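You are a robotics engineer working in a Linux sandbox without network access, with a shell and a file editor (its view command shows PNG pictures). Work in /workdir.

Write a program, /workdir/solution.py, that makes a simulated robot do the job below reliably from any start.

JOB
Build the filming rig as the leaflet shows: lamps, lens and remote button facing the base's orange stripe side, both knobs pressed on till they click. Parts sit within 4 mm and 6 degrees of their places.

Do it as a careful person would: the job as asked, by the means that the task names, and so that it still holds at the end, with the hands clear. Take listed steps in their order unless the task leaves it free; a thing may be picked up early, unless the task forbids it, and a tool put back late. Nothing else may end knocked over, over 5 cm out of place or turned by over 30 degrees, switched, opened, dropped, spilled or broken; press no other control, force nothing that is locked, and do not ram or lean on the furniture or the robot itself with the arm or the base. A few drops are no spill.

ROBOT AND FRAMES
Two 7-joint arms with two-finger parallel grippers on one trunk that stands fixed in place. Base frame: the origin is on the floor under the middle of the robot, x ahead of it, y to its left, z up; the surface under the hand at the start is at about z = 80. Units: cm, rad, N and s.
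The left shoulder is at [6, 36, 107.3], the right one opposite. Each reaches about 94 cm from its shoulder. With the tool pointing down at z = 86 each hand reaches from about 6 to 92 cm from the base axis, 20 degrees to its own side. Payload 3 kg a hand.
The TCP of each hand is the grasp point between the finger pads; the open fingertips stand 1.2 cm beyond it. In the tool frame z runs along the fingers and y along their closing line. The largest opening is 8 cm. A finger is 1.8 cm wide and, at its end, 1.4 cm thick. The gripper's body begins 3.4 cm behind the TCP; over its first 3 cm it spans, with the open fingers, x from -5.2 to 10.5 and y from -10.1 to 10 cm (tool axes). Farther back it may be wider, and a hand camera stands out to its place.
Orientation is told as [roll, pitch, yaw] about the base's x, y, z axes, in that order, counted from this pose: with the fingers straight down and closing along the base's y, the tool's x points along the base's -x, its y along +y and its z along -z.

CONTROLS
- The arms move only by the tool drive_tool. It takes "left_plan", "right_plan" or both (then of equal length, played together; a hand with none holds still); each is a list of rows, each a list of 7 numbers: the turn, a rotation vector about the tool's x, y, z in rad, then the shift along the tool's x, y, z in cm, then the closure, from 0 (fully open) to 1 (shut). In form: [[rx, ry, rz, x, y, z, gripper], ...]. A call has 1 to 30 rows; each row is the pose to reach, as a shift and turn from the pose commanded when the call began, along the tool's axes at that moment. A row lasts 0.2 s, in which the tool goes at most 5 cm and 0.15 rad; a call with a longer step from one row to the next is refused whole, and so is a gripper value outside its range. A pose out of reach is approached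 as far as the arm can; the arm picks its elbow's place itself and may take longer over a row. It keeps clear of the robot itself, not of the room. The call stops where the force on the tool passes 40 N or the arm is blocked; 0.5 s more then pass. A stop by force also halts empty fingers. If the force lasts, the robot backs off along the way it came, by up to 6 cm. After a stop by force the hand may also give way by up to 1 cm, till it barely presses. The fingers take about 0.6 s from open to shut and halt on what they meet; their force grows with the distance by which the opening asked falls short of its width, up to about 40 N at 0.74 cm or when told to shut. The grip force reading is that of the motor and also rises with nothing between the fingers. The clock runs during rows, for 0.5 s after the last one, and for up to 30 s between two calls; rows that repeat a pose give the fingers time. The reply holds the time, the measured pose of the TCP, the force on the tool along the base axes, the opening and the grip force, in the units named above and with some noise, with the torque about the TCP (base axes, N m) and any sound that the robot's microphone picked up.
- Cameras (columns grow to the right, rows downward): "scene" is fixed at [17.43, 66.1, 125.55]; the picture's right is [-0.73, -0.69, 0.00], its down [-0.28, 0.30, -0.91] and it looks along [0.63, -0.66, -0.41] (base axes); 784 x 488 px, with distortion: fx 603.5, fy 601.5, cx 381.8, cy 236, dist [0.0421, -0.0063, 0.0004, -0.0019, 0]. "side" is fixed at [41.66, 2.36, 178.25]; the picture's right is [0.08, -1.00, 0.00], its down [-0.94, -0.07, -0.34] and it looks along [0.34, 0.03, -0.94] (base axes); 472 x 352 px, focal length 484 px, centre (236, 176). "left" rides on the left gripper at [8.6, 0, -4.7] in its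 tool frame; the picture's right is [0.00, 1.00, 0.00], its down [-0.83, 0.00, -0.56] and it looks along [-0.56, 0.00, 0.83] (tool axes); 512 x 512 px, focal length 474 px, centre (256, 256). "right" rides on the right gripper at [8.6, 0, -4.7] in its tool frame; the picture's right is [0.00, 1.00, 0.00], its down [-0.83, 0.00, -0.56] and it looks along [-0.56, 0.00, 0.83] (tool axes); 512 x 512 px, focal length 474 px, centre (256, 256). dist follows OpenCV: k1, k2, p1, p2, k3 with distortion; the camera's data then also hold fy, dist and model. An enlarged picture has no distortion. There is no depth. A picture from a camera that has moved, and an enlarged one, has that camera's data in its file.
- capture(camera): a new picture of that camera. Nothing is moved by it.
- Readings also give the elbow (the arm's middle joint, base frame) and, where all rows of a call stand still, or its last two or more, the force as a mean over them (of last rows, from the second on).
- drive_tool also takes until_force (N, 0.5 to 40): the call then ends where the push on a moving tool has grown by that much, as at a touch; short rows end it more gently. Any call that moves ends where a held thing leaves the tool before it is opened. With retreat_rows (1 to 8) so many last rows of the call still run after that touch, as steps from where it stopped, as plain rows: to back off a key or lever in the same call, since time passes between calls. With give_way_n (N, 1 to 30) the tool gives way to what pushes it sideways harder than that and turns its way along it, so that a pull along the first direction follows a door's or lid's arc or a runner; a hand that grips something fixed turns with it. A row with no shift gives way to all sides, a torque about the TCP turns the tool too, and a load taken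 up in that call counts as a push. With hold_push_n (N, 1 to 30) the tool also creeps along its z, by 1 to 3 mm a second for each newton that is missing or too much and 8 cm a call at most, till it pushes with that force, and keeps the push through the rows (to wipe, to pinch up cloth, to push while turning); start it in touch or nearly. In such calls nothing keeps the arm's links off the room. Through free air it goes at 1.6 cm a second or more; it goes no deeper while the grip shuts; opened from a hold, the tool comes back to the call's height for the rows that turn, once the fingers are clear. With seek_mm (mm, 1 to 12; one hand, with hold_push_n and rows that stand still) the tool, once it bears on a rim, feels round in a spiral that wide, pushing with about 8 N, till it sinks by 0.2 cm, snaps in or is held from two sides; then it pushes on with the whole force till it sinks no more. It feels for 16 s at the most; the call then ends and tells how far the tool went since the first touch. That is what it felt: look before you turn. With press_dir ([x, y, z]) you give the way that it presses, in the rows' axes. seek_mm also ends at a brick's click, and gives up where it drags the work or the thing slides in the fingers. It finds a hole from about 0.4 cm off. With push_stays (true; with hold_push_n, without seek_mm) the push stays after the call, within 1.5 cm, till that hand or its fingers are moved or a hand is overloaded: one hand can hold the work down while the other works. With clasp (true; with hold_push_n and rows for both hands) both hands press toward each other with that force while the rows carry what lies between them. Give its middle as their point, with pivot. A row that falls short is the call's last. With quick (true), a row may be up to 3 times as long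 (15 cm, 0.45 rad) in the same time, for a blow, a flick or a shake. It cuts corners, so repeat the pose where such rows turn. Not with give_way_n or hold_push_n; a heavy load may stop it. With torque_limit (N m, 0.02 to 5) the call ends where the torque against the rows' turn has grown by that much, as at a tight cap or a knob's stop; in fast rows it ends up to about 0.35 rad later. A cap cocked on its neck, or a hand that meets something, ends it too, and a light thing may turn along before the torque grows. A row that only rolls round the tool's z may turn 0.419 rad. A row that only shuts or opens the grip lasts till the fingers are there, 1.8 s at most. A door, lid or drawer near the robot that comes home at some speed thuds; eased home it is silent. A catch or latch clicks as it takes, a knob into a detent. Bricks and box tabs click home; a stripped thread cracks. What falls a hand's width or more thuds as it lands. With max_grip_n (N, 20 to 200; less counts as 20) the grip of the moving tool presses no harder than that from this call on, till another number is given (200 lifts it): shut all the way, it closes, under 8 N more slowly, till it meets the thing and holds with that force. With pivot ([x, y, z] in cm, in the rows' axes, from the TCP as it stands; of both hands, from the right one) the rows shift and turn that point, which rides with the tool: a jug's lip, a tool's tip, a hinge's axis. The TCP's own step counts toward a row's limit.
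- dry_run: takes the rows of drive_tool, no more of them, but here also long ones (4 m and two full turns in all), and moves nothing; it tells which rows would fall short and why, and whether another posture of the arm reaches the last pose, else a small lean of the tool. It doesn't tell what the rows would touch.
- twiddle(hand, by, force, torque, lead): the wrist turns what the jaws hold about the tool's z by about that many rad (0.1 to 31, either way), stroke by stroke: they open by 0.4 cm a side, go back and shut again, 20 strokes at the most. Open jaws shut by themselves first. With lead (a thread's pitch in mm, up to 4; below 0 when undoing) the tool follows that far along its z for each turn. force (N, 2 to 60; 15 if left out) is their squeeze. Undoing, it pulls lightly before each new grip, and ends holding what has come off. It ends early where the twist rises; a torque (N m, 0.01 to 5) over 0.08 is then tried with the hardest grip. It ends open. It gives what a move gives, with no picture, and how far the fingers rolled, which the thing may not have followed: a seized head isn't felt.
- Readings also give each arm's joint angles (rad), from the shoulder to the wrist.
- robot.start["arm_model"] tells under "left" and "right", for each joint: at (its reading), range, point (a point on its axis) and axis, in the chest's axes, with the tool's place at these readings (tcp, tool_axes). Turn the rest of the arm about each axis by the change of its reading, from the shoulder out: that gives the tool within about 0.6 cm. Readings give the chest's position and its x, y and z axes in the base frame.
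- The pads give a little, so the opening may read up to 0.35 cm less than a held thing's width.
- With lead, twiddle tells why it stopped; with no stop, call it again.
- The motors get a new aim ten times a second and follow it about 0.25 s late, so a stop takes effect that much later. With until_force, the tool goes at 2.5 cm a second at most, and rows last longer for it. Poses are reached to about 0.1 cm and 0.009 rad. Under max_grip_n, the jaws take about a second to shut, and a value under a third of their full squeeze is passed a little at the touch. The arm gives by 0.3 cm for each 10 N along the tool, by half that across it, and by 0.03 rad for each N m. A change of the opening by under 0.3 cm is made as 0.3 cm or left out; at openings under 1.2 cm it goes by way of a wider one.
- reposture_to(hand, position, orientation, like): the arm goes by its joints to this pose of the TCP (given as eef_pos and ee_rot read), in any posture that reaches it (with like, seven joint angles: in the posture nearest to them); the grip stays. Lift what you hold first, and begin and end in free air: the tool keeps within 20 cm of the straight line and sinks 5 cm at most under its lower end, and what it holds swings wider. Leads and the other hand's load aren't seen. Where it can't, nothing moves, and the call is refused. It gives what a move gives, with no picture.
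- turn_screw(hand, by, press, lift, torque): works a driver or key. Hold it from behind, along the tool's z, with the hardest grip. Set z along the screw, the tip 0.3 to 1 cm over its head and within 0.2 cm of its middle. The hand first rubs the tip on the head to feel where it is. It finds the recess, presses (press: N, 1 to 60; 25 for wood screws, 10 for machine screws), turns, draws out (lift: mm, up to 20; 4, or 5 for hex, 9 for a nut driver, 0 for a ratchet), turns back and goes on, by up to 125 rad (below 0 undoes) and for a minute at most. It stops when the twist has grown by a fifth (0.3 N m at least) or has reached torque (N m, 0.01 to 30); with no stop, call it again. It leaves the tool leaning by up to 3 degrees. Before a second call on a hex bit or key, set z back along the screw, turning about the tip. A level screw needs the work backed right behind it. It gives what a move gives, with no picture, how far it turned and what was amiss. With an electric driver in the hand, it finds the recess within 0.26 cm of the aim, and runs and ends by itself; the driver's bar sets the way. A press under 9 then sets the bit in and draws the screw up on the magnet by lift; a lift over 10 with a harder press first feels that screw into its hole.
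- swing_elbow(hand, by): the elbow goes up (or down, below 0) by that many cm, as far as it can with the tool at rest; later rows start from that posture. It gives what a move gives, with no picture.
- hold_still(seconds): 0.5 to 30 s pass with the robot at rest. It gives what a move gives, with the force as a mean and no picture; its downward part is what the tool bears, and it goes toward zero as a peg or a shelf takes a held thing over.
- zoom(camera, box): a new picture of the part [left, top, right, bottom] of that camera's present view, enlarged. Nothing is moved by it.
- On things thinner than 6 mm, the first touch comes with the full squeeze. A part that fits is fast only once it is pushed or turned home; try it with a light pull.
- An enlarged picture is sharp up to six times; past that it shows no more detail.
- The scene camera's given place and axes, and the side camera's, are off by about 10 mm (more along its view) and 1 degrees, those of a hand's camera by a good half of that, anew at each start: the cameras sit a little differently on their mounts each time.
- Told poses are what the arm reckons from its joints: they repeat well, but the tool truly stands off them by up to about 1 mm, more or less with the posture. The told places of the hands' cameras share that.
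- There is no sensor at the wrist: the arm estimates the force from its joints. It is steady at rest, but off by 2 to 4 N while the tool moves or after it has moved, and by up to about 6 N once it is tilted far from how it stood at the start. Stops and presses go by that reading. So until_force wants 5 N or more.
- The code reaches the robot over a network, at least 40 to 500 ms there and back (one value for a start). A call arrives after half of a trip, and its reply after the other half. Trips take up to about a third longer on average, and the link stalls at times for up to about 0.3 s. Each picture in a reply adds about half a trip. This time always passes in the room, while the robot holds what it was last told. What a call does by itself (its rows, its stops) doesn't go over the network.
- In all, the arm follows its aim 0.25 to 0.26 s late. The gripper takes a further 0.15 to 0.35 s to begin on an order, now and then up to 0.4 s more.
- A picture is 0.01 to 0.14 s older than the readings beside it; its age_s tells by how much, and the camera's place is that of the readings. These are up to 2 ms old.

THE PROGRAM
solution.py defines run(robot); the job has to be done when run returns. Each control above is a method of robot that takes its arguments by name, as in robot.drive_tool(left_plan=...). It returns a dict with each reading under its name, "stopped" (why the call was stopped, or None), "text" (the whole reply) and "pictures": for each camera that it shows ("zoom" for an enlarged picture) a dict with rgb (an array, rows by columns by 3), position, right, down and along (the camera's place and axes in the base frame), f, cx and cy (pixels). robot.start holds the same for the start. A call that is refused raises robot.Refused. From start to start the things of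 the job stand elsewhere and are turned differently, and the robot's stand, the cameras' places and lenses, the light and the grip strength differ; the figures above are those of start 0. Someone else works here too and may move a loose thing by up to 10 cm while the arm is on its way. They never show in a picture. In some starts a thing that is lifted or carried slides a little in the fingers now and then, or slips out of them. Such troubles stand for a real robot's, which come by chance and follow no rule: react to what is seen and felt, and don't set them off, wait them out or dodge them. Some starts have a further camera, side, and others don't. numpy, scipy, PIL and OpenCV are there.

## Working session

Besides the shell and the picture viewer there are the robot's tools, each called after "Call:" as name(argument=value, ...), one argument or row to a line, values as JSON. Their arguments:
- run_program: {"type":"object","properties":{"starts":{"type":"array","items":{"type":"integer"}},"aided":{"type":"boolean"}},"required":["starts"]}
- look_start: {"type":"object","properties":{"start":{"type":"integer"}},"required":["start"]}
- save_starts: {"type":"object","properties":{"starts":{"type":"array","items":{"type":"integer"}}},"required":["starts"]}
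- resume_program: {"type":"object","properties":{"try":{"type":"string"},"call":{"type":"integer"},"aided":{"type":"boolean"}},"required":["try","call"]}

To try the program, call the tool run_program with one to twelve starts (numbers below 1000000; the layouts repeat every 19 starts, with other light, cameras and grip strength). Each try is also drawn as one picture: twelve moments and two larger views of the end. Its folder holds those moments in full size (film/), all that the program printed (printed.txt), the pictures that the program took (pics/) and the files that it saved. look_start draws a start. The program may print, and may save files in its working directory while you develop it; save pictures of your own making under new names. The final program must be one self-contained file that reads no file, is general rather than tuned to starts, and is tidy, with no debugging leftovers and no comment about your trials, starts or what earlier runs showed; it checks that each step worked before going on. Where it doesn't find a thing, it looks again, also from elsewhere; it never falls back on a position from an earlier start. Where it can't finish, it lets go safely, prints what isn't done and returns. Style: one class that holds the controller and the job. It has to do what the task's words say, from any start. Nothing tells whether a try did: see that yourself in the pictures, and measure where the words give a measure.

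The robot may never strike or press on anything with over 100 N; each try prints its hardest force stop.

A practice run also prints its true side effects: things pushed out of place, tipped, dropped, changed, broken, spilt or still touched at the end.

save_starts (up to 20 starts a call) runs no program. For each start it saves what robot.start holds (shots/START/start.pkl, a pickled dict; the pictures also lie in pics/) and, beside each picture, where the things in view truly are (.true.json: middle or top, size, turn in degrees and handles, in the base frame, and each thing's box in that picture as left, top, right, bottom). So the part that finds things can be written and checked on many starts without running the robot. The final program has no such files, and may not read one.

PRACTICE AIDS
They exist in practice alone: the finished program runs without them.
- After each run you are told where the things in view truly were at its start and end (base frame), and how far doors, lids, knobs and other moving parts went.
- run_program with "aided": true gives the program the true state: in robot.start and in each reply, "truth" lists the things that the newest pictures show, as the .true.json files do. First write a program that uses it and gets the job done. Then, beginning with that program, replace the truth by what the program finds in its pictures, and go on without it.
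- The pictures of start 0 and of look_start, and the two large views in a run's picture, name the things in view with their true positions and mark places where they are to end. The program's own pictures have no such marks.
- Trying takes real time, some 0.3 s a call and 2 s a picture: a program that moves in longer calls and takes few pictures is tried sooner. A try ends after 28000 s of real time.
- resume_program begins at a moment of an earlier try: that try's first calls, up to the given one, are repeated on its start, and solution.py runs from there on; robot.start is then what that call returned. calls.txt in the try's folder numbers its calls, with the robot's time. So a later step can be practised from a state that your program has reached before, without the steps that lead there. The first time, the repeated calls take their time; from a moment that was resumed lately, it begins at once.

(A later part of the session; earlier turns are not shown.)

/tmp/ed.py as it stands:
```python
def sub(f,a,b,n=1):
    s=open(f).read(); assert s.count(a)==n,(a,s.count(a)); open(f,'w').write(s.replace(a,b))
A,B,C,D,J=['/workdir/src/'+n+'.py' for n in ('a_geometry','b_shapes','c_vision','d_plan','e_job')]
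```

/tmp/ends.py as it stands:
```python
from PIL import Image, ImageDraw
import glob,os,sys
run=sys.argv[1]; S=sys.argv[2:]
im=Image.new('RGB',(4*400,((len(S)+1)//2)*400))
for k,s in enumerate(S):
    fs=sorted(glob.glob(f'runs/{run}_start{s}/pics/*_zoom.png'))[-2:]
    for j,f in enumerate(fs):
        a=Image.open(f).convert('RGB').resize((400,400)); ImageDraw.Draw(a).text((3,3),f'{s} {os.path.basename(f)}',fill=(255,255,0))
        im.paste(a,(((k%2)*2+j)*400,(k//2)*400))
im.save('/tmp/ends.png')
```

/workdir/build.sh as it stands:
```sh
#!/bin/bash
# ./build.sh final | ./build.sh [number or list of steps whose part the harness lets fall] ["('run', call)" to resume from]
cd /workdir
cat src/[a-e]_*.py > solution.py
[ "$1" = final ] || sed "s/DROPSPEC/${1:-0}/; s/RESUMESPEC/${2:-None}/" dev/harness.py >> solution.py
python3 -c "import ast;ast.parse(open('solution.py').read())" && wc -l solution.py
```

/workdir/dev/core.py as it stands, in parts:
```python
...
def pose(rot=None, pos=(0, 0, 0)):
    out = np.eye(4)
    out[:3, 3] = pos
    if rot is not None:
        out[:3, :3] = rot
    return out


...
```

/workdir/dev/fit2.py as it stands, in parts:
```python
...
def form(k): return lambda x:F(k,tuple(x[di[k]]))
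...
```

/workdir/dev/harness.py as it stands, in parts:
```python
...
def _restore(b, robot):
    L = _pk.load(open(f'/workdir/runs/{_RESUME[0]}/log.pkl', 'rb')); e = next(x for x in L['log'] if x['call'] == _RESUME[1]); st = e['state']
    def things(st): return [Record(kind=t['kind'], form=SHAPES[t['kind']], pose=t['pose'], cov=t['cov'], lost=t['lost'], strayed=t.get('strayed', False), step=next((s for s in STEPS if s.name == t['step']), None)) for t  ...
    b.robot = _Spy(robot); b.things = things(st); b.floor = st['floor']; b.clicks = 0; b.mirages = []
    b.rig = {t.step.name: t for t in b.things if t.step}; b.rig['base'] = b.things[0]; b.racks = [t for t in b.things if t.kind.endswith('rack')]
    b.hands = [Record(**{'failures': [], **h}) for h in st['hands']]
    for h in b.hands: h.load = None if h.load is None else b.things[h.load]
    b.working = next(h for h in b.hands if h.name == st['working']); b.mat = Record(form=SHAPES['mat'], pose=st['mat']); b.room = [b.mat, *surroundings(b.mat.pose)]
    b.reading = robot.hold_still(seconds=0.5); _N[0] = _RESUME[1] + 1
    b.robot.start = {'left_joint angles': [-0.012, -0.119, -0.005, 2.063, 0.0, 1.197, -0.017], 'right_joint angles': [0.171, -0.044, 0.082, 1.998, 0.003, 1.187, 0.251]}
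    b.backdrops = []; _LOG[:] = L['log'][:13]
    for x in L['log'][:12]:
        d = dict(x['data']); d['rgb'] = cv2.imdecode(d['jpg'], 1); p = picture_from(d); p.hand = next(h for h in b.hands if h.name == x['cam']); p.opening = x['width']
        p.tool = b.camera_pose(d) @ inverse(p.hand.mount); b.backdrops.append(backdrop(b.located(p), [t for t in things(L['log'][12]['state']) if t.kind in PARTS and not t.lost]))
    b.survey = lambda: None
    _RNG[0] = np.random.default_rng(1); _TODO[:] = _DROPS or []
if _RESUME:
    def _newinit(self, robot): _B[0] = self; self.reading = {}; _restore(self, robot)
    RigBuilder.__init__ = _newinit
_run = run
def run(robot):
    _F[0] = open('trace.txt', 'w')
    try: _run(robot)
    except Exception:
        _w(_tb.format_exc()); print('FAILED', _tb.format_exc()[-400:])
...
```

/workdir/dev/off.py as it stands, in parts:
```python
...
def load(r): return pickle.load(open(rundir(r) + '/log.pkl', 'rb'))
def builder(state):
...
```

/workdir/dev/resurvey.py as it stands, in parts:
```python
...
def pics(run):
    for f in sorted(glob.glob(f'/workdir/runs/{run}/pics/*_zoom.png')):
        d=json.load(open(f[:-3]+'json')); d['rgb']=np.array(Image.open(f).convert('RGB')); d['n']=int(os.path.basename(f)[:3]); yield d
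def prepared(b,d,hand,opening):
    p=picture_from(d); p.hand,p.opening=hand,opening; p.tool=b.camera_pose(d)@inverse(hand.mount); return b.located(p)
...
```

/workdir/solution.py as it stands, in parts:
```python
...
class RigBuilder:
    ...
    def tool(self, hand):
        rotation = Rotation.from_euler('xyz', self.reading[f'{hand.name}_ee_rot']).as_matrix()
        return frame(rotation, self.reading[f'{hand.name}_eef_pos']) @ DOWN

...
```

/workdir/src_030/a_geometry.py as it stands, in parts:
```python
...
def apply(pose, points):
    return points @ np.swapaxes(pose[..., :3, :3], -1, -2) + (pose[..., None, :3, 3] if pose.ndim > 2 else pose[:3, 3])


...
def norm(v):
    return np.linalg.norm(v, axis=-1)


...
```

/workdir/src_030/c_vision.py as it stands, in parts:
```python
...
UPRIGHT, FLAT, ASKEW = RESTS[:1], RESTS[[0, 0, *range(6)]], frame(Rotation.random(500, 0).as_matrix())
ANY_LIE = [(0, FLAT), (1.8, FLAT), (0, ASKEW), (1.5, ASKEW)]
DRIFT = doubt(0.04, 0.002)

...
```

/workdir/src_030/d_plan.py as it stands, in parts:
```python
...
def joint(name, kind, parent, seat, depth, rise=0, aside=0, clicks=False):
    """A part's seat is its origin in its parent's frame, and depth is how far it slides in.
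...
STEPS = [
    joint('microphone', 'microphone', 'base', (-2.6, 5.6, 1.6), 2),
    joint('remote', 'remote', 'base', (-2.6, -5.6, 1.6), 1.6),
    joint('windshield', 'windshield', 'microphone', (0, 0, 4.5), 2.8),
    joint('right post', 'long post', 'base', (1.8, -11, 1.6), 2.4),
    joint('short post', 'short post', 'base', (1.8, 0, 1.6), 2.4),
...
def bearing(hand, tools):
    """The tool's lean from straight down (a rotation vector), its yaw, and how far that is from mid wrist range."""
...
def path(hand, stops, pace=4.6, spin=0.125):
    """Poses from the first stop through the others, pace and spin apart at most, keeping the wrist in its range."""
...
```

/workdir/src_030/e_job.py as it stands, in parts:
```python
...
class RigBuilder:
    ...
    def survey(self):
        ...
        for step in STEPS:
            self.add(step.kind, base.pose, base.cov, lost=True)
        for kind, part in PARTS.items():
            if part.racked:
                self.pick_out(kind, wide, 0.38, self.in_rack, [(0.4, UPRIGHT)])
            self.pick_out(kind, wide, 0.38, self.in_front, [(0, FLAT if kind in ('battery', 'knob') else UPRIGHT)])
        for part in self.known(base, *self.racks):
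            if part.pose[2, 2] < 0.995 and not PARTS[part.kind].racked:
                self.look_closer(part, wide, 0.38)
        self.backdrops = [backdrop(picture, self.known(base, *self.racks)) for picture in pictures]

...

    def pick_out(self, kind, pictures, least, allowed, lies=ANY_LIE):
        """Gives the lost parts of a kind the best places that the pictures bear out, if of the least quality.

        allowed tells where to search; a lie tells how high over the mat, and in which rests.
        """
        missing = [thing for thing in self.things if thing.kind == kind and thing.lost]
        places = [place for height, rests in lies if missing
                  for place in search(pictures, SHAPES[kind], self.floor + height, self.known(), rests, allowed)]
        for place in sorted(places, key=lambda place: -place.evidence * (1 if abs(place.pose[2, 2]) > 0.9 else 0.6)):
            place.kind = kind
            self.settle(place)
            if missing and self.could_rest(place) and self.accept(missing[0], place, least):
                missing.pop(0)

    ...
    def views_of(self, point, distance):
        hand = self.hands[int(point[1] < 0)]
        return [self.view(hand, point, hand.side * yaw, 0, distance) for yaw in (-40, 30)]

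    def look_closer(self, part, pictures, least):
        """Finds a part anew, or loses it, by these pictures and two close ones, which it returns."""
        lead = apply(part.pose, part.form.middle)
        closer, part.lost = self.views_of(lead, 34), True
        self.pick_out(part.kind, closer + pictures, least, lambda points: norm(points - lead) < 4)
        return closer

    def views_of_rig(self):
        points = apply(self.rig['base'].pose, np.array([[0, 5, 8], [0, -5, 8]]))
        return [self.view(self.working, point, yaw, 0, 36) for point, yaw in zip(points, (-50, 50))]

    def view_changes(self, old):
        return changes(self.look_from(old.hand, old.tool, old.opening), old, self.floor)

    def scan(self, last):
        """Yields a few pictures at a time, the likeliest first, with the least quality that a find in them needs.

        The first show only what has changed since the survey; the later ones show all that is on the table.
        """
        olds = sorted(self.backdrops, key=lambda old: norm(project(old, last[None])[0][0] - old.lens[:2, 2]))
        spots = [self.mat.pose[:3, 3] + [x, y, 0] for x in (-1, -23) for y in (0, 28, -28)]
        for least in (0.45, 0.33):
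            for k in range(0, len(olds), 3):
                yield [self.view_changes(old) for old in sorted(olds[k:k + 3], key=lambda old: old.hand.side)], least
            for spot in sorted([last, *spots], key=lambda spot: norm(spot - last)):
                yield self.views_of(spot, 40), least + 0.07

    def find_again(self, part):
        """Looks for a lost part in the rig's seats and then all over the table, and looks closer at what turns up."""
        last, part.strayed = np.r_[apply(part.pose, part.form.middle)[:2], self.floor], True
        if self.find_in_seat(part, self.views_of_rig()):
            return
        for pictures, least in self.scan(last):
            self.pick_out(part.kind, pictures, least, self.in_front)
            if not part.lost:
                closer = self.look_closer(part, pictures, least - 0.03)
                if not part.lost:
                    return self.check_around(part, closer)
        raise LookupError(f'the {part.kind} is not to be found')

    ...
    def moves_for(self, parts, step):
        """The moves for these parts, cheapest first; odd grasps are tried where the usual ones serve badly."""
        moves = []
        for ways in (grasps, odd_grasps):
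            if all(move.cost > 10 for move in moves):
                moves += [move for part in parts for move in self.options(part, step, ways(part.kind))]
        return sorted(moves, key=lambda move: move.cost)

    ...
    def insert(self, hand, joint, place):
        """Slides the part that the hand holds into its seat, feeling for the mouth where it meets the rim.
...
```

```bash
cd /workdir; python3 - <<'E'
exec(open('/tmp/ed.py').read())
sub(C,"""ANY_LIE = [(0, FLAT), (1.8, FLAT), (0, ASKEW), (1.5, ASKEW)]
""","""LOW_LIES = [(0, FLAT), (1.8, FLAT), (0, ASKEW), (1.5, ASKEW)]
HIGH_LIES = [(height, ASKEW) for height in np.arange(3, 17, 1.5)]
""")
sub(J,"allowed, lies=ANY_LIE):","allowed, lies):")
sub(J,"self.look_closer(part, wide, 0.38)","self.look_closer(part, wide, 0.38, LOW_LIES)")
sub(J,"def look_closer(self, part, pictures, least):","def look_closer(self, part, pictures, least, lies):")
sub(J,"lambda points: norm(points - lead) < 4)","lambda points: norm(points - lead) < 4, lies)")
sub(J,'''        """Yields a few pictures at a time, the likeliest first, with the least quality that a find in them needs.

        The first show only what has changed since the survey; the later ones show all that is on the table.
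''','''        """Yields a few pictures at a time, the likeliest first, with the least quality and the lies of a find in them.

        The first show only what has changed since the survey, the next all that is on the table, the last the rig's top.
''')
sub(J,"""                yield [self.view_changes(old) for old in sorted(olds[k:k + 3], key=lambda old: old.hand.side)], least
""","""                by_hand = sorted(olds[k:k + 3], key=lambda old: old.hand.side)
                yield [self.view_changes(old) for old in by_hand], least, LOW_LIES
""")
sub(J,"""                yield self.views_of(spot, 40), least + 0.07
""","""                yield self.views_of(spot, 40), least + 0.07, LOW_LIES
            yield self.views_of_rig(), least + 0.05, HIGH_LIES
""")
sub(J,'''"""Looks for a lost part in the rig's seats and then all over the table, and looks closer at what turns up."""''','''"""Looks for a lost part in the seats, all over the table and on the rig, and looks closer at what turns up."""''')
sub(J,"""        for pictures, least in self.scan(last):
            self.pick_out(part.kind, pictures, least, self.in_front)
            if not part.lost:
                closer = self.look_closer(part, pictures, least - 0.03)
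""","""        for pictures, least, lies in self.scan(last):
            self.pick_out(part.kind, pictures, least, self.in_front, lies)
            if not part.lost:
                closer = self.look_closer(part, pictures, least - 0.03, lies)
""")
E
grep -n "ANY_LIE\|pick_out(" src/*.py; awk 'length>120{print FILENAME": "FNR}' src/*.py
cat > dev/top3.py <<'E'
import sys; sys.path.insert(0,'/workdir/dev')
from resurvey import *
import pickle,time,os
st=pickle.load(open('/tmp/st216.pkl','rb'))
b=builder(st); R=b.working=b.hands[1]
allp=list(pics('031_start216'))
log=[]
for i,d in enumerate(allp[:13]):
    d=dict(d); d['jpg']=cv2.imencode('.png',d.pop('rgb'))[1]
    log.append(dict(data=d,cam='left' if i<6 else 'right',call=230 if i==12 else -1,state=st,width=4.5 if i%6 in(2,3) else 8.02,fits=[],truth=None))
os.makedirs('/workdir/runs/syn216',exist_ok=True); pickle.dump(dict(log=log,end=st),open('/workdir/runs/syn216/log.pkl','wb'))
pp=[prepared(b,d,R,8.02) for d in allp if d['n'] in (268,270)]
f=next(t for t in b.things if t.kind=='orange filter')
t=time.process_time(); b.pick_out(f.kind,pp,0.5,b.in_front,HIGH_LIES); print(f.lost,apply(f.pose,f.form.middle),f.pose,time.process_time()-t)
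mv=b.moves_for([f],STEPS[12])
for m in mv[:6]: print(m.hand.name,round(m.cost,1),m.width,m.joint and m.joint.name,m.grasp[:3,3],m.grasp[:3,2],np.degrees(bearing(m.hand,m.part.pose@m.alike@m.grasp)[0]).round())
E
time python3 dev/top3.py
```

```text
src/e_job.py:212:                self.pick_out(kind, wide, 0.38, self.in_rack, [(0.4, UPRIGHT)])
src/e_job.py:213:            self.pick_out(kind, wide, 0.38, self.in_front, [(0, FLAT if kind in ('battery', 'knob') else UPRIGHT)])
src/e_job.py:281:    def pick_out(self, kind, pictures, least, allowed, lies):
src/e_job.py:391:        self.pick_out(part.kind, closer + pictures, least, lambda points: norm(points - lead) < 4, lies)
src/e_job.py:422:            self.pick_out(part.kind, pictures, least, self.in_front, lies)
src/e_job.py: 404
False [ 69.855 -15.505  96.764] [[  0.998   0.024   0.058  69.627]
 [  0.027   0.671  -0.741 -12.616]
 [ -0.057   0.741   0.669  94.154]
 [  0.      0.      0.      1.   ]] 39.627735246
right 3.5 0.3 orange filter [ 0.  -0.8  7.9] [ 0.     0.122 -0.993] [41.  4. -0.]
right 3.5 0.3 orange filter [0.  0.8 7.9] [ 0.    -0.122 -0.993] [41.  4. -0.]
right 3.6 0.3 orange filter [ 0.  -0.8  7.9] [ 0.     0.259 -0.966] [33.  4. -0.]
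right 3.6 0.3 orange filter [0.  0.8 7.9] [ 0.    -0.259 -0.966] [33.  4. -0.]
right 3.6 0.3 orange filter [0.  0.  7.9] [ 0.  0. -1.] [48.  4. -0.]
right 3.6 0.3 orange filter [0.  0.  7.9] [ 0.  0. -1.] [48.  4. -0.]
real	0m39.590s
user	0m49.828s
sys	0m1.056s
```

```bash
cd /workdir; python3 - <<'E'
exec(open('/tmp/ed.py').read())
sub(J,"The first show only what has changed since the survey, the next all that is on the table, the last the rig's top.","The first show only what has changed since the survey, the next all that is on the table, the last the rig.")
E
awk 'length>120{print FILENAME": "FNR}' src/*.py; cp solution.py /tmp/solution_030.py
./build.sh "[]" "('syn216', 230)"
python3 - <<'E'
s=open('/workdir/solution.py').read()
s=s.replace("    b.survey = lambda: None\n","    b.survey = lambda: None\n    for h in b.hands: h.aim = b.tool(h)\n    _scan = b.scan\n    def scan(last):\n        if not _ARMED[1:] == [7]:\n            _ARMED[1] = 7\n            yield b.views_of_rig(), 0.5, HIGH_LIES\n        yield from _scan(last)\n    b.scan = scan\n")
open('/workdir/solution.py','w').write(s)
E
python3 -c "import ast;ast.parse(open('/workdir/solution.py').read())"; sed -n 226,234p runs/031_start216/calls.txt
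```

```text
1850 solution.py
226 439.8 s drive_tool
227 441.4 s drive_tool
228 441.5 s zoom
229 445.8 s drive_tool
230 445.9 s zoom
231 454.6 s drive_tool
232 454.8 s zoom
233 459.0 s drive_tool
234 459.1 s zoom
```

Call:
resume_program(
  try="031_start216",
  call=230,
)

```text
start 216: the program ran to its end; ended at 743 s after 105 calls; force stops 0; side effects: none; picture: runs/032_start216/film.png
truly, at the start (base frame, cm): rig base middle [67.3, -10.0, 82.5], turned -90.0 degrees; long post middle [57.3, 10.5, 86.4], turned -90.0 degrees; long post middle [69.3, 10.5, 86.4], turned -90.0 degrees; short post middle [63.3, 10.5, 84.4], turned -90.0 degrees; lamp head middle [44.8, 3.7, 83.5], turned 134.0 degrees; battery pack middle [36.6, -32.7, 82.6], turned -55.0 degrees; orange filter middle [72.0, -31.5, 84.8], turned -90.0 degrees; lamp head middle [68.0, 19.0, 84.0], turned -90.0 degrees; battery pack middle [56.8, -46.0, 83.1], turned -90.0 degrees; blue filter middle [65.5, -31.5, 84.8], turned -90.0 degrees; camera cradle middle [76.8, 21.0, 82.2], turned -90.0 degrees; pocket camera middle [64.9, -43.0, 82.8], turned -90.0 degrees; stick microphone middle [75.3, 10.5, 84.5], turned -90.0 degrees; microphone windshield middle [73.8, -43.0, 82.6], turned -90.0 degrees; shutter remote middle [58.8, -31.5, 83.5], turned -90.0 degrees; lamp knob middle [57.3, 26.0, 81.2], turned -90.0 degrees
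truly, at the end (base frame, cm): rig base middle [67.3, -10.0, 82.5], turned -90.0 degrees; long post middle [69.1, -21.0, 87.6], turned 180.0 degrees; long post middle [69.1, 1.0, 87.6], turned -90.0 degrees; short post middle [69.1, -10.0, 85.6], turned 180.0 degrees; lamp head middle [69.8, -21.0, 94.4], turned -90.0 degrees; battery pack middle [71.2, 1.0, 93.9], turned -90.0 degrees; orange filter middle [67.6, 1.0, 95.2], turned -90.0 degrees; lamp head middle [69.8, 1.0, 94.4], turned -90.0 degrees; battery pack middle [71.3, -21.0, 93.9], turned -90.0 degrees; blue filter middle [67.7, -21.0, 95.2], turned -90.0 degrees; camera cradle middle [69.1, -10.0, 89.0], turned 90.0 degrees; pocket camera middle [68.7, -10.1, 91.9], turned -90.0 degrees; stick microphone middle [64.7, -4.4, 85.7], turned -86.0 degrees; microphone windshield middle [64.7, -4.4, 88.7], turned -75.0 degrees; shutter remote middle [64.7, -15.7, 84.7], turned -90.0 degrees; lamp knob middle [69.3, -21.0, 97.9], turned -144.0 degrees
The rig is built.
time 742.6 done 16
```

```bash
cd /workdir; ./build.sh final; cp -r src src_033; md5sum solution.py; grep -v "obs\|picture" runs/032_start216/trace.txt | cut -c1-220 | head -70
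```

```text
1706 solution.py
d614eeadf69456204d95549b3b06e353  solution.py
[ 447.1 c232] drive r 16  [59.25, 4.14, 114.39] F [-1.2, 0.2, 0.9] w 7.97 j [0.1, 0.4, 0.8, 1.4, -0.3, 1.4, 1.7] 
[ 454.0 c234] drive r 16  [59.98, -24.38, 114.28] F [-0.6, 0.3, 0.7] w 7.97 j [-0.6, -0.0, 0.8, 1.9, 0.0, 1.3, -0.7] 
[ 458.4 c235]   reject orange filter q0.04 e-20 [67.8  1.  93.1] 
[ 458.4 c235]   reject orange filter q0.11 e-26 [ 67.5 -19.7 101.2] 
[ 458.4 c235] < find_in_seat False
[ 458.4 c236] drive r 16  [59.21, 4.12, 114.32] F [0.9, 0.2, -1.3] w 7.97 j [0.0, 0.4, 0.8, 1.4, -0.3, 1.4, 1.7] 
[ 463.8 c238] drive r 16  [59.91, -24.39, 114.27] F [-1.0, 1.2, -0.6] w 7.97 j [-0.6, -0.0, 0.8, 1.9, 0.0, 1.3, -0.7] 
[ 468.2 c239]   accept orange filter q0.61 e68 [ 69.9 -15.5  96.8] 
[ 468.2 c239]   pick orange filter 2 0.5 cpu 26
[ 468.2 c240] drive r 4  [61.63, -22.94, 120.98] F [-0.7, 1.9, -0.8] w 7.97 j [-0.6, 0.0, 0.8, 1.7, -0.0, 1.4, -0.4] 
[ 496.3 c242] drive r 12  [60.11, -10.33, 120.96] F [-0.5, -0.3, -0.9] w 7.97 j [-0.4, 0.2, 0.9, 1.6, -0.1, 1.5, 1.1] 
[ 499.8 c243]   accept orange filter q0.66 e151 [ 69.8 -15.5  96.8] 
[ 499.8 c243]   pick orange filter 4 0.47 cpu 30
[ 499.8 c243] FOUND orange filter [ 69.84 -15.48  96.82] [  5.4 -71.9 164.9] cpu 59 
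[ 499.8 c244] PLAN orange filter right cost 3.4 w0.3  [ 0.  -0.8  7.9] [40.  4.] 90 14.6 -> [-7.  3.] 90 4.5 cpu 5.4
[ 499.8 c245] drive r 22  [70.45, -22.39, 105.51] F [0.4, 0.0, -1.1] w 1.63 j [-0.9, 0.7, 1.2, 1.7, 0.1, 1.1, -1.4] 
[ 535.4 c247] drive r 2  [70.22, -19.5, 101.96] F [0.9, -0.8, -0.1] w 1.63 j [-0.8, 0.8, 1.1, 1.8, 0.0, 1.0, -1.4] 
[ 537.0 c248] drive r 6 {'until_force': 10} [70.14, -17.9, 100.14] F [0.2, -1.2, 0.4] w 1.63 j [-0.8, 0.8, 1.1, 1.8, 0.0, 0.9, -1.4] 
[ 538.8 c249] drive r 1  [70.1, -17.89, 100.05] F [-0.2, -1.0, 0.1] w 0.22 j [-0.8, 0.8, 1.1, 1.8, 0.0, 0.9, -1.4] 
[ 540.0 c250] drive r 4  [70.05, -17.89, 104.08] F [0.1, 1.2, -0.7] w 0.22 j [-0.8, 0.7, 1.2, 1.7, 0.1, 1.0, -1.4] 
[ 541.5 c250] < take True
[ 541.5 c251] drive r 9  [68.51, 1.64, 109.64] F [1.1, -0.4, 0.4] w 0.22 j [0.2, 0.8, 0.7, 0.9, -0.6, 1.7, -0.8] 
[ 544.1 c253] drive l 11  [48.25, 17.83, 122.24] F [0.1, -0.2, -1.1] w 7.97 j [-0.1, -0.6, 0.4, 2.4, 0.6, 0.9, -0.7] 
[ 547.6 c255] drive l 9  [39.89, 44.95, 113.87] F [1.5, -0.3, -0.6] w 7.97 j [-0.5, -0.7, 0.2, 2.5, 0.2, 1.3, -0.4] 
[ 550.5 c256] drive r 10 {'until_force': 10} [68.38, 1.75, 106.14] F [0.2, 0.9, 1.6] w 0.22 j [0.2, 0.8, 0.7, 1.0, -0.6, 1.6, -0.8] 
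[ 555.9 c258] drive l 11  [48.08, 17.98, 118.69] F [1.2, -0.7, -1.6] w 7.97 j [-0.1, -0.6, 0.4, 2.5, 0.6, 0.8, -0.7] 
[ 559.3 c260] drive l 9  [39.88, 45.09, 113.88] F [0.5, -1.7, -0.9] w 7.97 j [-0.5, -0.7, 0.2, 2.5, 0.1, 1.3, -0.4] 
[ 562.3 c261] drive r 30 {'until_force': 8} [68.05, 1.76, 99.25] F [-0.1, 1.5, 1.1] w 0.22 j [0.1, 0.8, 0.7, 1.2, -0.6, 1.4, -0.8] stopped in row 29 (right hand): the force on the t
[ 570.1 c261] < insert True
[ 570.1 c262] drive r 1  [68.04, 1.76, 99.23] F [-0.3, 1.4, 0.0] w 1.51 j [0.1, 0.8, 0.7, 1.2, -0.6, 1.4, -0.8] 
[ 571.2 c263] drive r 6  [68.37, 2.6, 106.08] F [-0.3, 1.7, -0.6] w 1.51 j [0.2, 0.9, 0.7, 0.9, -0.6, 1.6, -0.8] 
[ 573.0 c265] drive r 17  [60.72, 3.78, 113.08] F [-0.5, -1.1, -1.3] w 8.01 j [0.2, 0.4, 0.5, 1.4, -0.2, 1.4, 1.3] 
[ 578.5 c266] drive r 5  [59.36, 3.96, 114.33] F [1.2, 0.4, 0.0] w 8.01 j [0.3, 0.4, 0.5, 1.4, -0.2, 1.4, 1.6] 
[ 580.1 c268] drive r 16  [60.01, -24.36, 114.28] F [-0.3, 0.4, -0.9] w 8.01 j [-0.2, -0.0, 0.4, 1.9, 0.0, 1.3, -0.7] 
[ 584.5 c269] INSPECTED open ['blue filter', 'right knob', 'left knob'] lost []
[ 584.5 c269] DONE orange filter [-0.04 -0.01 -0.03] [-0.5  1.2 -0.2] abs [68.07  0.98 95.32] [-0.3  4.9 -0.5]
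[ 584.5 c270] PLAN blue filter right cost 2.2 w0.3  [0.  0.  7.9] [0. 4.] 90 19.1 -> [-0.  4.] 90 13.8 cpu 0.8
[ 584.5 c271] drive r 8  [66.33, -31.56, 95.75] F [-0.9, 2.5, -1.0] w 1.62 j [-0.3, 0.4, 0.4, 1.9, -0.2, 1.0, -1.4] 
[ 595.8 c273] drive r 2  [65.96, -31.35, 91.3] F [-0.5, 0.5, 0.1] w 1.62 j [-0.3, 0.4, 0.4, 2.0, -0.2, 0.9, -1.3] 
[ 597.7 c274] drive r 6 {'until_force': 10} [65.86, -31.43, 88.82] F [0.8, 1.9, 0.8] w 1.62 j [-0.3, 0.4, 0.4, 2.0, -0.2, 0.8, -1.3] 
[ 599.5 c275] drive r 1  [65.86, -31.42, 88.83] F [0.5, 1.9, 0.7] w 0.22 j [-0.3, 0.4, 0.4, 2.0, -0.2, 0.8, -1.3] 
[ 600.8 c276] drive r 4  [66.06, -31.41, 92.81] F [-0.2, 1.2, -0.2] w 0.22 j [-0.3, 0.4, 0.4, 2.0, -0.2, 0.9, -1.4] 
[ 602.2 c276] < take True
[ 602.2 c277] drive r 10  [68.8, -21.03, 109.68] F [0.0, 0.4, -0.1] w 0.22 j [-0.1, 0.4, 0.4, 1.6, -0.1, 1.3, -1.3] 
[ 605.0 c279] drive l 13  [48.4, -4.0, 122.42] F [0.1, -0.2, -1.6] w 7.97 j [-0.2, -0.4, 0.9, 2.1, 0.4, 0.7, -0.2] 
[ 608.8 c281] drive l 11  [39.88, 45.01, 113.73] F [0.3, -0.1, -0.5] w 7.97 j [-0.5, -0.7, 0.2, 2.5, 0.1, 1.3, -0.4] 
[ 612.5 c282] drive r 9 {'until_force': 10} [68.7, -21.0, 106.19] F [1.0, -0.1, 0.7] w 0.22 j [-0.1, 0.4, 0.4, 1.6, -0.1, 1.2, -1.2] 
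[ 616.0 c284] drive l 13  [48.29, -3.95, 118.73] F [1.1, -1.0, -0.8] w 7.97 j [-0.2, -0.4, 0.9, 2.2, 0.4, 0.6, -0.2] 
[ 619.8 c286] drive l 11  [39.83, 45.08, 113.89] F [-0.1, -1.3, -0.5] w 7.97 j [-0.5, -0.7, 0.2, 2.5, 0.1, 1.3, -0.4] 
[ 623.2 c287] drive r 30 {'until_force': 8} [68.28, -21.06, 99.32] F [0.2, 0.0, 1.3] w 0.22 j [-0.1, 0.4, 0.4, 1.7, -0.2, 1.1, -1.2] stopped in row 29 (right hand): the force on the t
[ 630.8 c287] < insert True
[ 630.8 c288] drive r 1  [68.27, -21.06, 99.27] F [0.2, -0.1, 1.0] w 1.51 j [-0.1, 0.4, 0.4, 1.7, -0.2, 1.1, -1.2] 
[ 632.1 c289] drive r 6  [68.58, -21.07, 106.25] F [0.0, 1.5, -0.5] w 1.51 j [-0.1, 0.4, 0.4, 1.6, -0.1, 1.2, -1.2] 
[ 633.9 c291] drive r 18  [60.06, 1.51, 113.51] F [-0.1, 1.0, -1.3] w 8.01 j [0.4, 0.3, 0.3, 1.5, -0.1, 1.4, 1.3] 
[ 639.4 c292] drive r 4  [59.15, 4.06, 114.29] F [1.3, 0.0, -1.6] w 8.01 j [0.4, 0.4, 0.3, 1.4, -0.1, 1.4, 1.6] 
[ 640.9 c294] drive r 16  [59.81, -24.37, 114.34] F [1.5, 1.1, -0.6] w 8.01 j [0.0, -0.0, 0.2, 1.9, 0.0, 1.2, -0.7] 
[ 645.3 c295] INSPECTED open ['right knob', 'left knob'] lost []
[ 645.3 c295] DONE blue filter [ 0.1  -0.01  0.01] [ 0.5 -0.2  0.5] abs [ 68.08 -21.01  95.33] [0.4 3.4 0.3]
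[ 645.3 c296] PLAN right knob right cost 2.7 w1.8  [0.  0.  1.7] [ 6. -4.] 54 2.4 -> [-0. -3.] 0 15.0 cpu 4.3
[ 645.3 c297] drive r 15  [56.54, 25.27, 89.15] F [-0.5, 0.7, -0.6] w 3.08 j [0.7, 1.0, 0.3, 1.1, -0.3, 1.0, 0.1] 
[ 659.3 c299] drive r 2  [57.09, 25.8, 84.76] F [-0.8, 1.6, 0.5] w 3.08 j [0.7, 1.1, 0.3, 1.0, -0.3, 1.0, 0.0] 
[ 661.1 c300] drive r 6 {'until_force': 10} [57.29, 26.06, 82.21] F [0.4, -0.7, 0.2] w 3.08 j [0.7, 1.1, 0.3, 1.0, -0.3, 0.9, 0.0] 
[ 662.9 c301] drive r 1  [57.27, 26.06, 82.2] F [0.5, -0.9, 0.0] w 1.67 j [0.7, 1.1, 0.3, 1.0, -0.3, 0.9, 0.0] 
[ 664.0 c302] drive r 2  [57.29, 26.04, 84.72] F [1.3, 1.2, -2.2] w 1.67 j [0.7, 1.1, 0.3, 1.0, -0.3, 1.0, 0.0] 
[ 665.0 c302] < take True
[ 665.0 c303] drive r 19  [70.3, -21.01, 104.09] F [-0.1, 1.4, -0.8] w 1.67 j [0.1, 0.3, 0.1, 1.7, -0.1, 1.0, 0.3] 
[ 669.6 c305] drive r 10 {'until_force': 10} [70.01, -20.97, 100.64] F [0.8, 0.8, 1.2] w 1.67 j [0.2, 0.4, 0.1, 1.8, -0.1, 1.0, 0.3] 
[ 673.5 c307] drive r 10 {'until_force': 8} [69.93, -20.99, 98.88] F [0.5, 1.2, 1.4] w 1.67 j [0.2, 0.4, 0.1, 1.8, -0.1, 0.9, 0.3] stopped in row 9 (right hand): the force on the to
[ 677.3 c307] < insert True
[ 677.3 c308] drive r 10 {'until_force': 28} [69.94, -20.94, 98.69] F [-0.1, 1.0, 28.6] w 1.67 j [0.2, 0.4, 0.1, 1.8, -0.1, 0.9, 0.3]  heard: snap
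```

View /workdir/runs/032_start216/film.png

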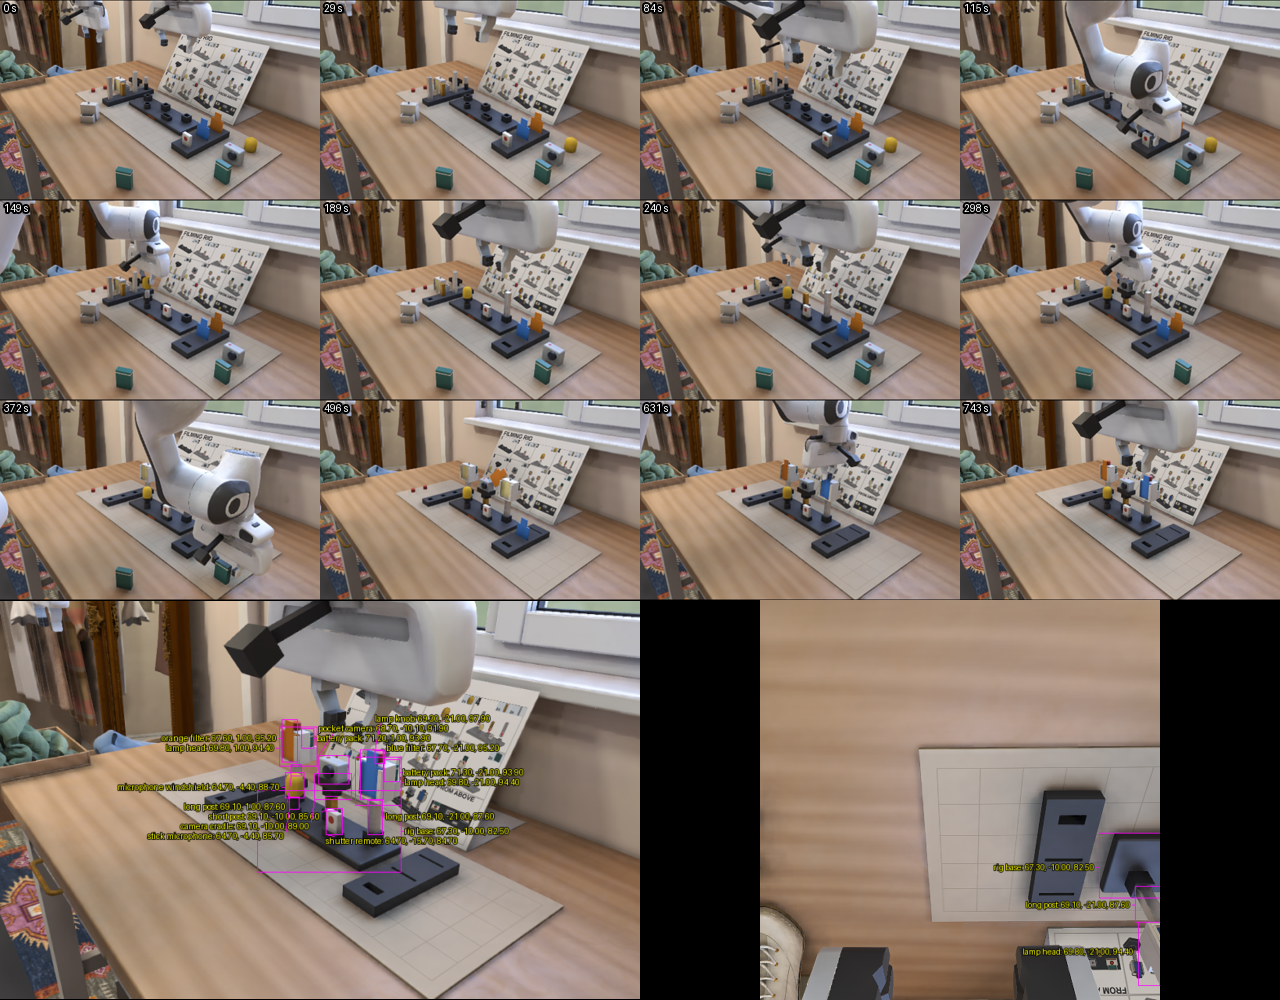

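Call:
run_program(
  starts=[229,231,232,233,236,238],
)

```text
start 229: the program ran to its end; ended at 820 s after 367 calls; force stops 0; side effects: none; picture: runs/033_start229/film.png
truly, at the start (base frame, cm): rig base middle [67.3, -10.0, 82.5], turned -90.0 degrees; long post middle [57.3, 10.5, 86.4], turned -90.0 degrees; long post middle [69.3, 10.5, 86.4], turned -90.0 degrees; short post middle [63.3, 10.5, 84.4], turned -90.0 degrees; lamp head middle [58.0, 19.0, 84.0], turned -90.0 degrees; battery pack middle [56.8, -40.0, 83.1], turned -90.0 degrees; orange filter middle [72.0, -31.5, 84.8], turned -90.0 degrees; lamp head middle [68.0, 19.0, 84.0], turned -90.0 degrees; battery pack middle [56.8, -46.0, 83.1], turned -90.0 degrees; blue filter middle [65.5, -31.5, 84.8], turned -90.0 degrees; camera cradle middle [76.8, 21.0, 82.2], turned -90.0 degrees; pocket camera middle [64.9, -43.0, 82.8], turned -90.0 degrees; stick microphone middle [75.3, 10.5, 84.5], turned -90.0 degrees; microphone windshield middle [73.8, -43.0, 82.6], turned -90.0 degrees; shutter remote middle [58.8, -31.5, 83.5], turned -90.0 degrees; lamp knob middle [49.6, 21.2, 81.0], turned 81.0 degrees
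truly, at the end (base frame, cm): rig base middle [67.3, -10.0, 82.5], turned -90.0 degrees; long post middle [69.1, -21.0, 87.6], turned 180.0 degrees; long post middle [69.1, 1.0, 87.6], turned -90.0 degrees; short post middle [69.1, -10.0, 85.6], turned 180.0 degrees; lamp head middle [69.8, -21.0, 94.4], turned -90.0 degrees; battery pack middle [71.3, 1.0, 93.9], turned 90.0 degrees; orange filter middle [67.6, 0.9, 95.2], turned -90.0 degrees; lamp head middle [69.8, 0.9, 94.4], turned -90.0 degrees; battery pack middle [71.4, -20.9, 93.9], turned -90.0 degrees; blue filter middle [67.7, -21.0, 95.2], turned -90.0 degrees; camera cradle middle [69.1, -10.0, 89.0], turned 90.0 degrees; pocket camera middle [68.7, -10.0, 91.9], turned -90.0 degrees; stick microphone middle [64.7, -4.4, 85.7], turned -92.0 degrees; microphone windshield middle [64.7, -4.4, 88.7], turned -57.0 degrees; shutter remote middle [64.7, -15.6, 84.7], turned -90.0 degrees; lamp knob middle [69.2, 0.9, 97.9], turned 96.0 degrees
Setback: the fingers missed the knob.
The rig is built.

start 231: the program ran to its end; ended at 960 s after 411 calls; force stops 0; side effects: none; picture: runs/033_start231/film.png
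truly, at the start (base frame, cm): rig base middle [67.3, 5.0, 82.5], turned -90.0 degrees; long post middle [57.3, 25.5, 86.4], turned -90.0 degrees; long post middle [69.3, 25.5, 86.4], turned -90.0 degrees; short post middle [63.3, 25.5, 84.4], turned -90.0 degrees; lamp head middle [58.0, 34.0, 84.0], turned -90.0 degrees; battery pack middle [56.8, -25.0, 83.1], turned -90.0 degrees; orange filter middle [72.0, -16.5, 84.8], turned -90.0 degrees; lamp head middle [68.0, 34.0, 84.0], turned -90.0 degrees; battery pack middle [56.8, -31.0, 83.1], turned -90.0 degrees; blue filter middle [65.5, -16.5, 84.8], turned -90.0 degrees; camera cradle middle [76.8, 36.0, 82.2], turned -90.0 degrees; pocket camera middle [64.9, -28.0, 82.8], turned -90.0 degrees; stick microphone middle [75.3, 25.5, 84.5], turned -90.0 degrees; microphone windshield middle [73.8, -28.0, 82.6], turned -90.0 degrees; shutter remote middle [58.8, -16.5, 83.5], turned -90.0 degrees; lamp knob middle [57.3, 41.0, 81.2], turned -90.0 degrees
truly, at the end (base frame, cm): rig base middle [67.3, 5.0, 82.5], turned -90.0 degrees; long post middle [69.1, 16.0, 87.6], turned -90.0 degrees; long post middle [69.1, -6.0, 87.6], turned -90.0 degrees; short post middle [69.1, 5.0, 85.6], turned 180.0 degrees; lamp head middle [69.8, 16.0, 94.4], turned -90.0 degrees; battery pack middle [71.3, 15.9, 93.9], turned -90.0 degrees; orange filter middle [67.6, 15.9, 95.2], turned -90.0 degrees; lamp head middle [69.8, -6.0, 94.4], turned -90.0 degrees; battery pack middle [71.3, -6.0, 93.9], turned -90.0 degrees; blue filter middle [67.7, -6.1, 95.2], turned -90.0 degrees; camera cradle middle [69.1, 5.0, 89.0], turned -91.0 degrees; pocket camera middle [68.7, 5.0, 91.9], turned -91.0 degrees; stick microphone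 middle [64.7, 10.6, 85.7], turned -140.0 degrees; microphone windshield middle [64.7, 10.7, 88.7], turned -51.0 degrees; shutter remote middle [64.7, -0.6, 84.7], turned -90.0 degrees; lamp knob middle [69.3, 16.0, 97.9], turned -75.0 degrees
Setback: the remote slipped out of the fingers.
Setback: the battery slipped out of the fingers.
The rig is built.

start 232: the program ran to its end; ended at 734 s after 327 calls; force stops 1, the hardest at 40 N; side effects: none; picture: runs/033_start232/film.png
truly, at the start (base frame, cm): rig base middle [72.3, 5.0, 82.5], turned -90.0 degrees; long post middle [62.3, 25.5, 86.4], turned -90.0 degrees; long post middle [74.3, 25.5, 86.4], turned -90.0 degrees; short post middle [68.3, 25.5, 84.4], turned -90.0 degrees; lamp head middle [63.0, 34.0, 84.0], turned -90.0 degrees; battery pack middle [51.7, -22.6, 80.8], turned 131.0 degrees; orange filter middle [77.0, -16.5, 84.8], turned -90.0 degrees; lamp head middle [73.0, 34.0, 84.0], turned -90.0 degrees; battery pack middle [51.3, -13.9, 82.6], turned 162.0 degrees; blue filter middle [70.5, -16.5, 84.8], turned -90.0 degrees; camera cradle middle [81.8, 36.0, 82.2], turned -90.0 degrees; pocket camera middle [69.9, -28.0, 82.8], turned -90.0 degrees; stick microphone middle [80.3, 25.5, 84.5], turned -90.0 degrees; microphone windshield middle [78.8, -28.0, 82.6], turned -90.0 degrees; shutter remote middle [63.8, -16.5, 83.5], turned -90.0 degrees; lamp knob middle [62.3, 41.0, 81.2], turned -90.0 degrees
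truly, at the end (base frame, cm): rig base middle [72.3, 5.0, 82.5], turned -90.0 degrees; long post middle [74.1, -6.0, 87.6], turned -90.0 degrees; long post middle [74.1, 16.0, 87.6], turned -90.0 degrees; short post middle [74.1, 5.0, 85.6], turned -180.0 degrees; lamp head middle [74.8, -6.1, 94.4], turned -90.0 degrees; battery pack middle [76.3, 16.0, 93.9], turned -90.0 degrees; orange filter middle [72.7, 15.9, 95.2], turned -90.0 degrees; lamp head middle [74.8, 16.0, 94.4], turned -90.0 degrees; battery pack middle [76.3, -6.1, 93.9], turned 90.0 degrees; blue filter middle [72.6, -6.1, 95.2], turned -90.0 degrees; camera cradle middle [74.1, 5.0, 89.0], turned -91.0 degrees; pocket camera middle [73.8, 5.0, 91.9], turned -91.0 degrees; stick microphone middle [69.7, 10.6, 85.7], turned -91.0 degrees; microphone windshield middle [69.7, 10.6, 88.7], turned -126.0 degrees; shutter remote middle [69.8, -0.6, 84.7], turned -90.0 degrees; lamp knob middle [74.3, 16.0, 97.9], turned -77.0 degrees
The rig is built.

start 233: the program ran to its end; ended at 684 s after 328 calls; force stops 0; side effects: none; picture: runs/033_start233/film.png
truly, at the start (base frame, cm): rig base middle [72.3, -5.0, 82.5], turned -90.0 degrees; long post middle [62.3, 15.5, 86.4], turned -90.0 degrees; long post middle [74.3, 15.5, 86.4], turned -90.0 degrees; short post middle [68.3, 15.5, 84.4], turned -90.0 degrees; lamp head middle [63.0, 24.0, 84.0], turned -90.0 degrees; battery pack middle [49.6, -32.6, 82.6], turned 6.0 degrees; orange filter middle [77.0, -26.5, 84.8], turned -90.0 degrees; lamp head middle [73.0, 24.0, 84.0], turned -90.0 degrees; battery pack middle [61.8, -41.0, 83.1], turned -90.0 degrees; blue filter middle [70.5, -26.5, 84.8],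 turned -90.0 degrees; camera cradle middle [81.8, 26.0, 82.2], turned -90.0 degrees; pocket camera middle [69.9, -38.0, 82.8], turned -90.0 degrees; stick microphone middle [80.3, 15.5, 84.5], turned -90.0 degrees; microphone windshield middle [78.8, -38.0, 82.6], turned -90.0 degrees; shutter remote middle [63.8, -26.5, 83.5], turned -90.0 degrees; lamp knob middle [62.3, 31.0, 81.2], turned -90.0 degrees
truly, at the end (base frame, cm): rig base middle [72.3, -5.0, 82.5], turned -90.0 degrees; long post middle [74.1, -16.0, 87.6], turned 180.0 degrees; long post middle [74.1, 6.0, 87.6], turned -90.0 degrees; short post middle [74.1, -5.0, 85.6], turned -180.0 degrees; lamp head middle [74.8, -16.0, 94.4], turned -90.0 degrees; battery pack middle [76.4, 6.0, 93.9], turned -90.0 degrees; orange filter middle [72.6, 6.0, 95.2], turned -90.0 degrees; lamp head middle [74.8, 6.0, 94.4], turned -90.0 degrees; battery pack middle [76.3, -15.9, 93.9], turned -90.0 degrees; blue filter middle [72.6, -15.9, 95.2], turned -90.0 degrees; camera cradle middle [74.1, -5.0, 89.0], turned 90.0 degrees; pocket camera middle [73.7, -5.0, 91.9], turned -91.0 degrees; stick microphone middle [69.7, 0.6, 85.7], turned -145.0 degrees; microphone windshield middle [69.6, 0.6, 88.7], turned -44.0 degrees; shutter remote middle [69.7, -10.6, 84.7], turned -90.0 degrees; lamp knob middle [74.3, 6.0, 97.9], turned -80.0 degrees
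The rig is built.

start 236: the program ran to its end; ended at 779 s after 334 calls; force stops 0; side effects: none; picture: runs/033_start236/film.png
truly, at the start (base frame, cm): rig base middle [67.3, 5.0, 82.5], turned -90.0 degrees; long post middle [57.3, 25.5, 86.4], turned -90.0 degrees; long post middle [69.3, 25.5, 86.4], turned -90.0 degrees; short post middle [63.3, 25.5, 84.4], turned -90.0 degrees; lamp head middle [58.0, 34.0, 84.0], turned -90.0 degrees; battery pack middle [47.6, -16.2, 82.6], turned -90.0 degrees; orange filter middle [72.0, -16.5, 84.8], turned -90.0 degrees; lamp head middle [68.0, 34.0, 84.0], turned -90.0 degrees; battery pack middle [56.8, -31.0, 83.1], turned -90.0 degrees; blue filter middle [65.5, -16.5, 84.8], turned -90.0 degrees; camera cradle middle [76.8, 36.0, 82.2], turned -90.0 degrees; pocket camera middle [64.9, -28.0, 82.8], turned -90.0 degrees; stick microphone middle [75.3, 25.5, 84.5], turned -90.0 degrees; microphone windshield middle [73.8, -28.0, 82.6], turned -90.0 degrees; shutter remote middle [58.8, -16.5, 83.5], turned -90.0 degrees; lamp knob middle [57.3, 41.0, 81.2], turned -90.0 degrees
truly, at the end (base frame, cm): rig base middle [67.3, 5.0, 82.5], turned -90.0 degrees; long post middle [69.1, -6.0, 87.6], turned -90.0 degrees; long post middle [69.1, 16.0, 87.6], turned -90.0 degrees; short post middle [69.1, 5.0, 85.6], turned 180.0 degrees; lamp head middle [69.8, -6.1, 94.4], turned -90.0 degrees; battery pack middle [71.3, 16.0, 93.9], turned -90.0 degrees; orange filter middle [67.6, 16.0, 95.2], turned -90.0 degrees; lamp head middle [69.8, 16.0, 94.4], turned -90.0 degrees; battery pack middle [71.3, -6.1, 93.9], turned -90.0 degrees; blue filter middle [67.6, -6.1, 95.2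], turned -90.0 degrees; camera cradle middle [69.1, 5.0, 89.0], turned -90.0 degrees; pocket camera middle [68.7, 5.0, 91.9], turned -90.0 degrees; stick microphone middle [64.7, 10.6, 85.7], turned -93.0 degrees; microphone windshield middle [64.7, 10.6, 88.7], turned 29.0 degrees; shutter remote middle [64.7, -0.6, 84.7], turned -90.0 degrees; lamp knob middle [69.3, -6.1, 97.9], turned -107.0 degrees
The rig is built.

start 238: the program ran to its end; ended at 884 s after 356 calls; force stops 0; side effects: none; picture: runs/033_start238/film.png
truly, at the start (base frame, cm): rig base middle [72.3, -5.0, 82.5], turned -90.0 degrees; long post middle [62.3, 15.5, 86.4], turned -90.0 degrees; long post middle [74.3, 15.5, 86.4], turned -90.0 degrees; short post middle [68.3, 15.5, 84.4], turned -90.0 degrees; lamp head middle [63.0, 24.0, 84.0], turned -90.0 degrees; battery pack middle [61.8, -35.0, 83.1], turned -90.0 degrees; orange filter middle [77.0, -26.5, 84.8], turned -90.0 degrees; lamp head middle [73.0, 24.0, 84.0], turned -90.0 degrees; battery pack middle [61.8, -41.0, 83.1], turned -90.0 degrees; blue filter middle [70.5, -26.5, 84.8], turned -90.0 degrees; camera cradle middle [81.8, 26.0, 82.2], turned -90.0 degrees; pocket camera middle [69.9, -38.0, 82.8], turned -90.0 degrees; stick microphone middle [80.3, 15.5, 84.5], turned -90.0 degrees; microphone windshield middle [78.8, -38.0, 82.6], turned -90.0 degrees; shutter remote middle [63.8, -26.5, 83.5], turned -90.0 degrees; lamp knob middle [62.3, 31.0, 81.2], turned -90.0 degrees
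truly, at the end (base frame, cm): rig base middle [72.3, -5.0, 82.5], turned -90.0 degrees; long post middle [74.1, -16.0, 87.6], turned -180.0 degrees; long post middle [74.1, 6.0, 87.6], turned -90.0 degrees; short post middle [74.1, -5.0, 85.6], turned 180.0 degrees; lamp head middle [74.8, -16.0, 94.4], turned -90.0 degrees; battery pack middle [76.3, 6.1, 93.9], turned -90.0 degrees; orange filter middle [72.6, 6.1, 95.2], turned -90.0 degrees; lamp head middle [74.8, 6.0, 94.4], turned -90.0 degrees; battery pack middle [76.4, -16.0, 93.9], turned -90.0 degrees; blue filter middle [72.7, -16.0, 95.2], turned -90.0 degrees; camera cradle middle [74.1, -5.0, 89.0], turned 89.0 degrees; pocket camera middle [73.8, -5.0, 91.9], turned -91.0 degrees; stick microphone middle [69.7, 0.6, 85.7], turned -89.0 degrees; microphone windshield middle [69.7, 0.7, 88.7], turned -56.0 degrees; shutter remote middle [69.7, -10.6, 84.7], turned -90.0 degrees; lamp knob middle [74.3, -16.0, 97.9], turned -168.0 degrees
The rig is built.
```

```bash
cd /workdir; python3 /tmp/ends.py 033 229 231 232 233 236 238; grep -v "drive_tool$\|zoom$\|dry_run$" runs/033_start232/calls.txt | head; ls runs/033_start232/film
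```

```text
217 481.1 s reposture_to
287 646.3 s reposture_to
327 733.9 s reposture_to
00_0s.png
01_26s.png
02_79s.png
03_139s.png
04_176s.png
05_216s.png
06_273s.png
07_324s.png
08_412s.png
09_516s.png
10_616s.png
11_734s.png
```

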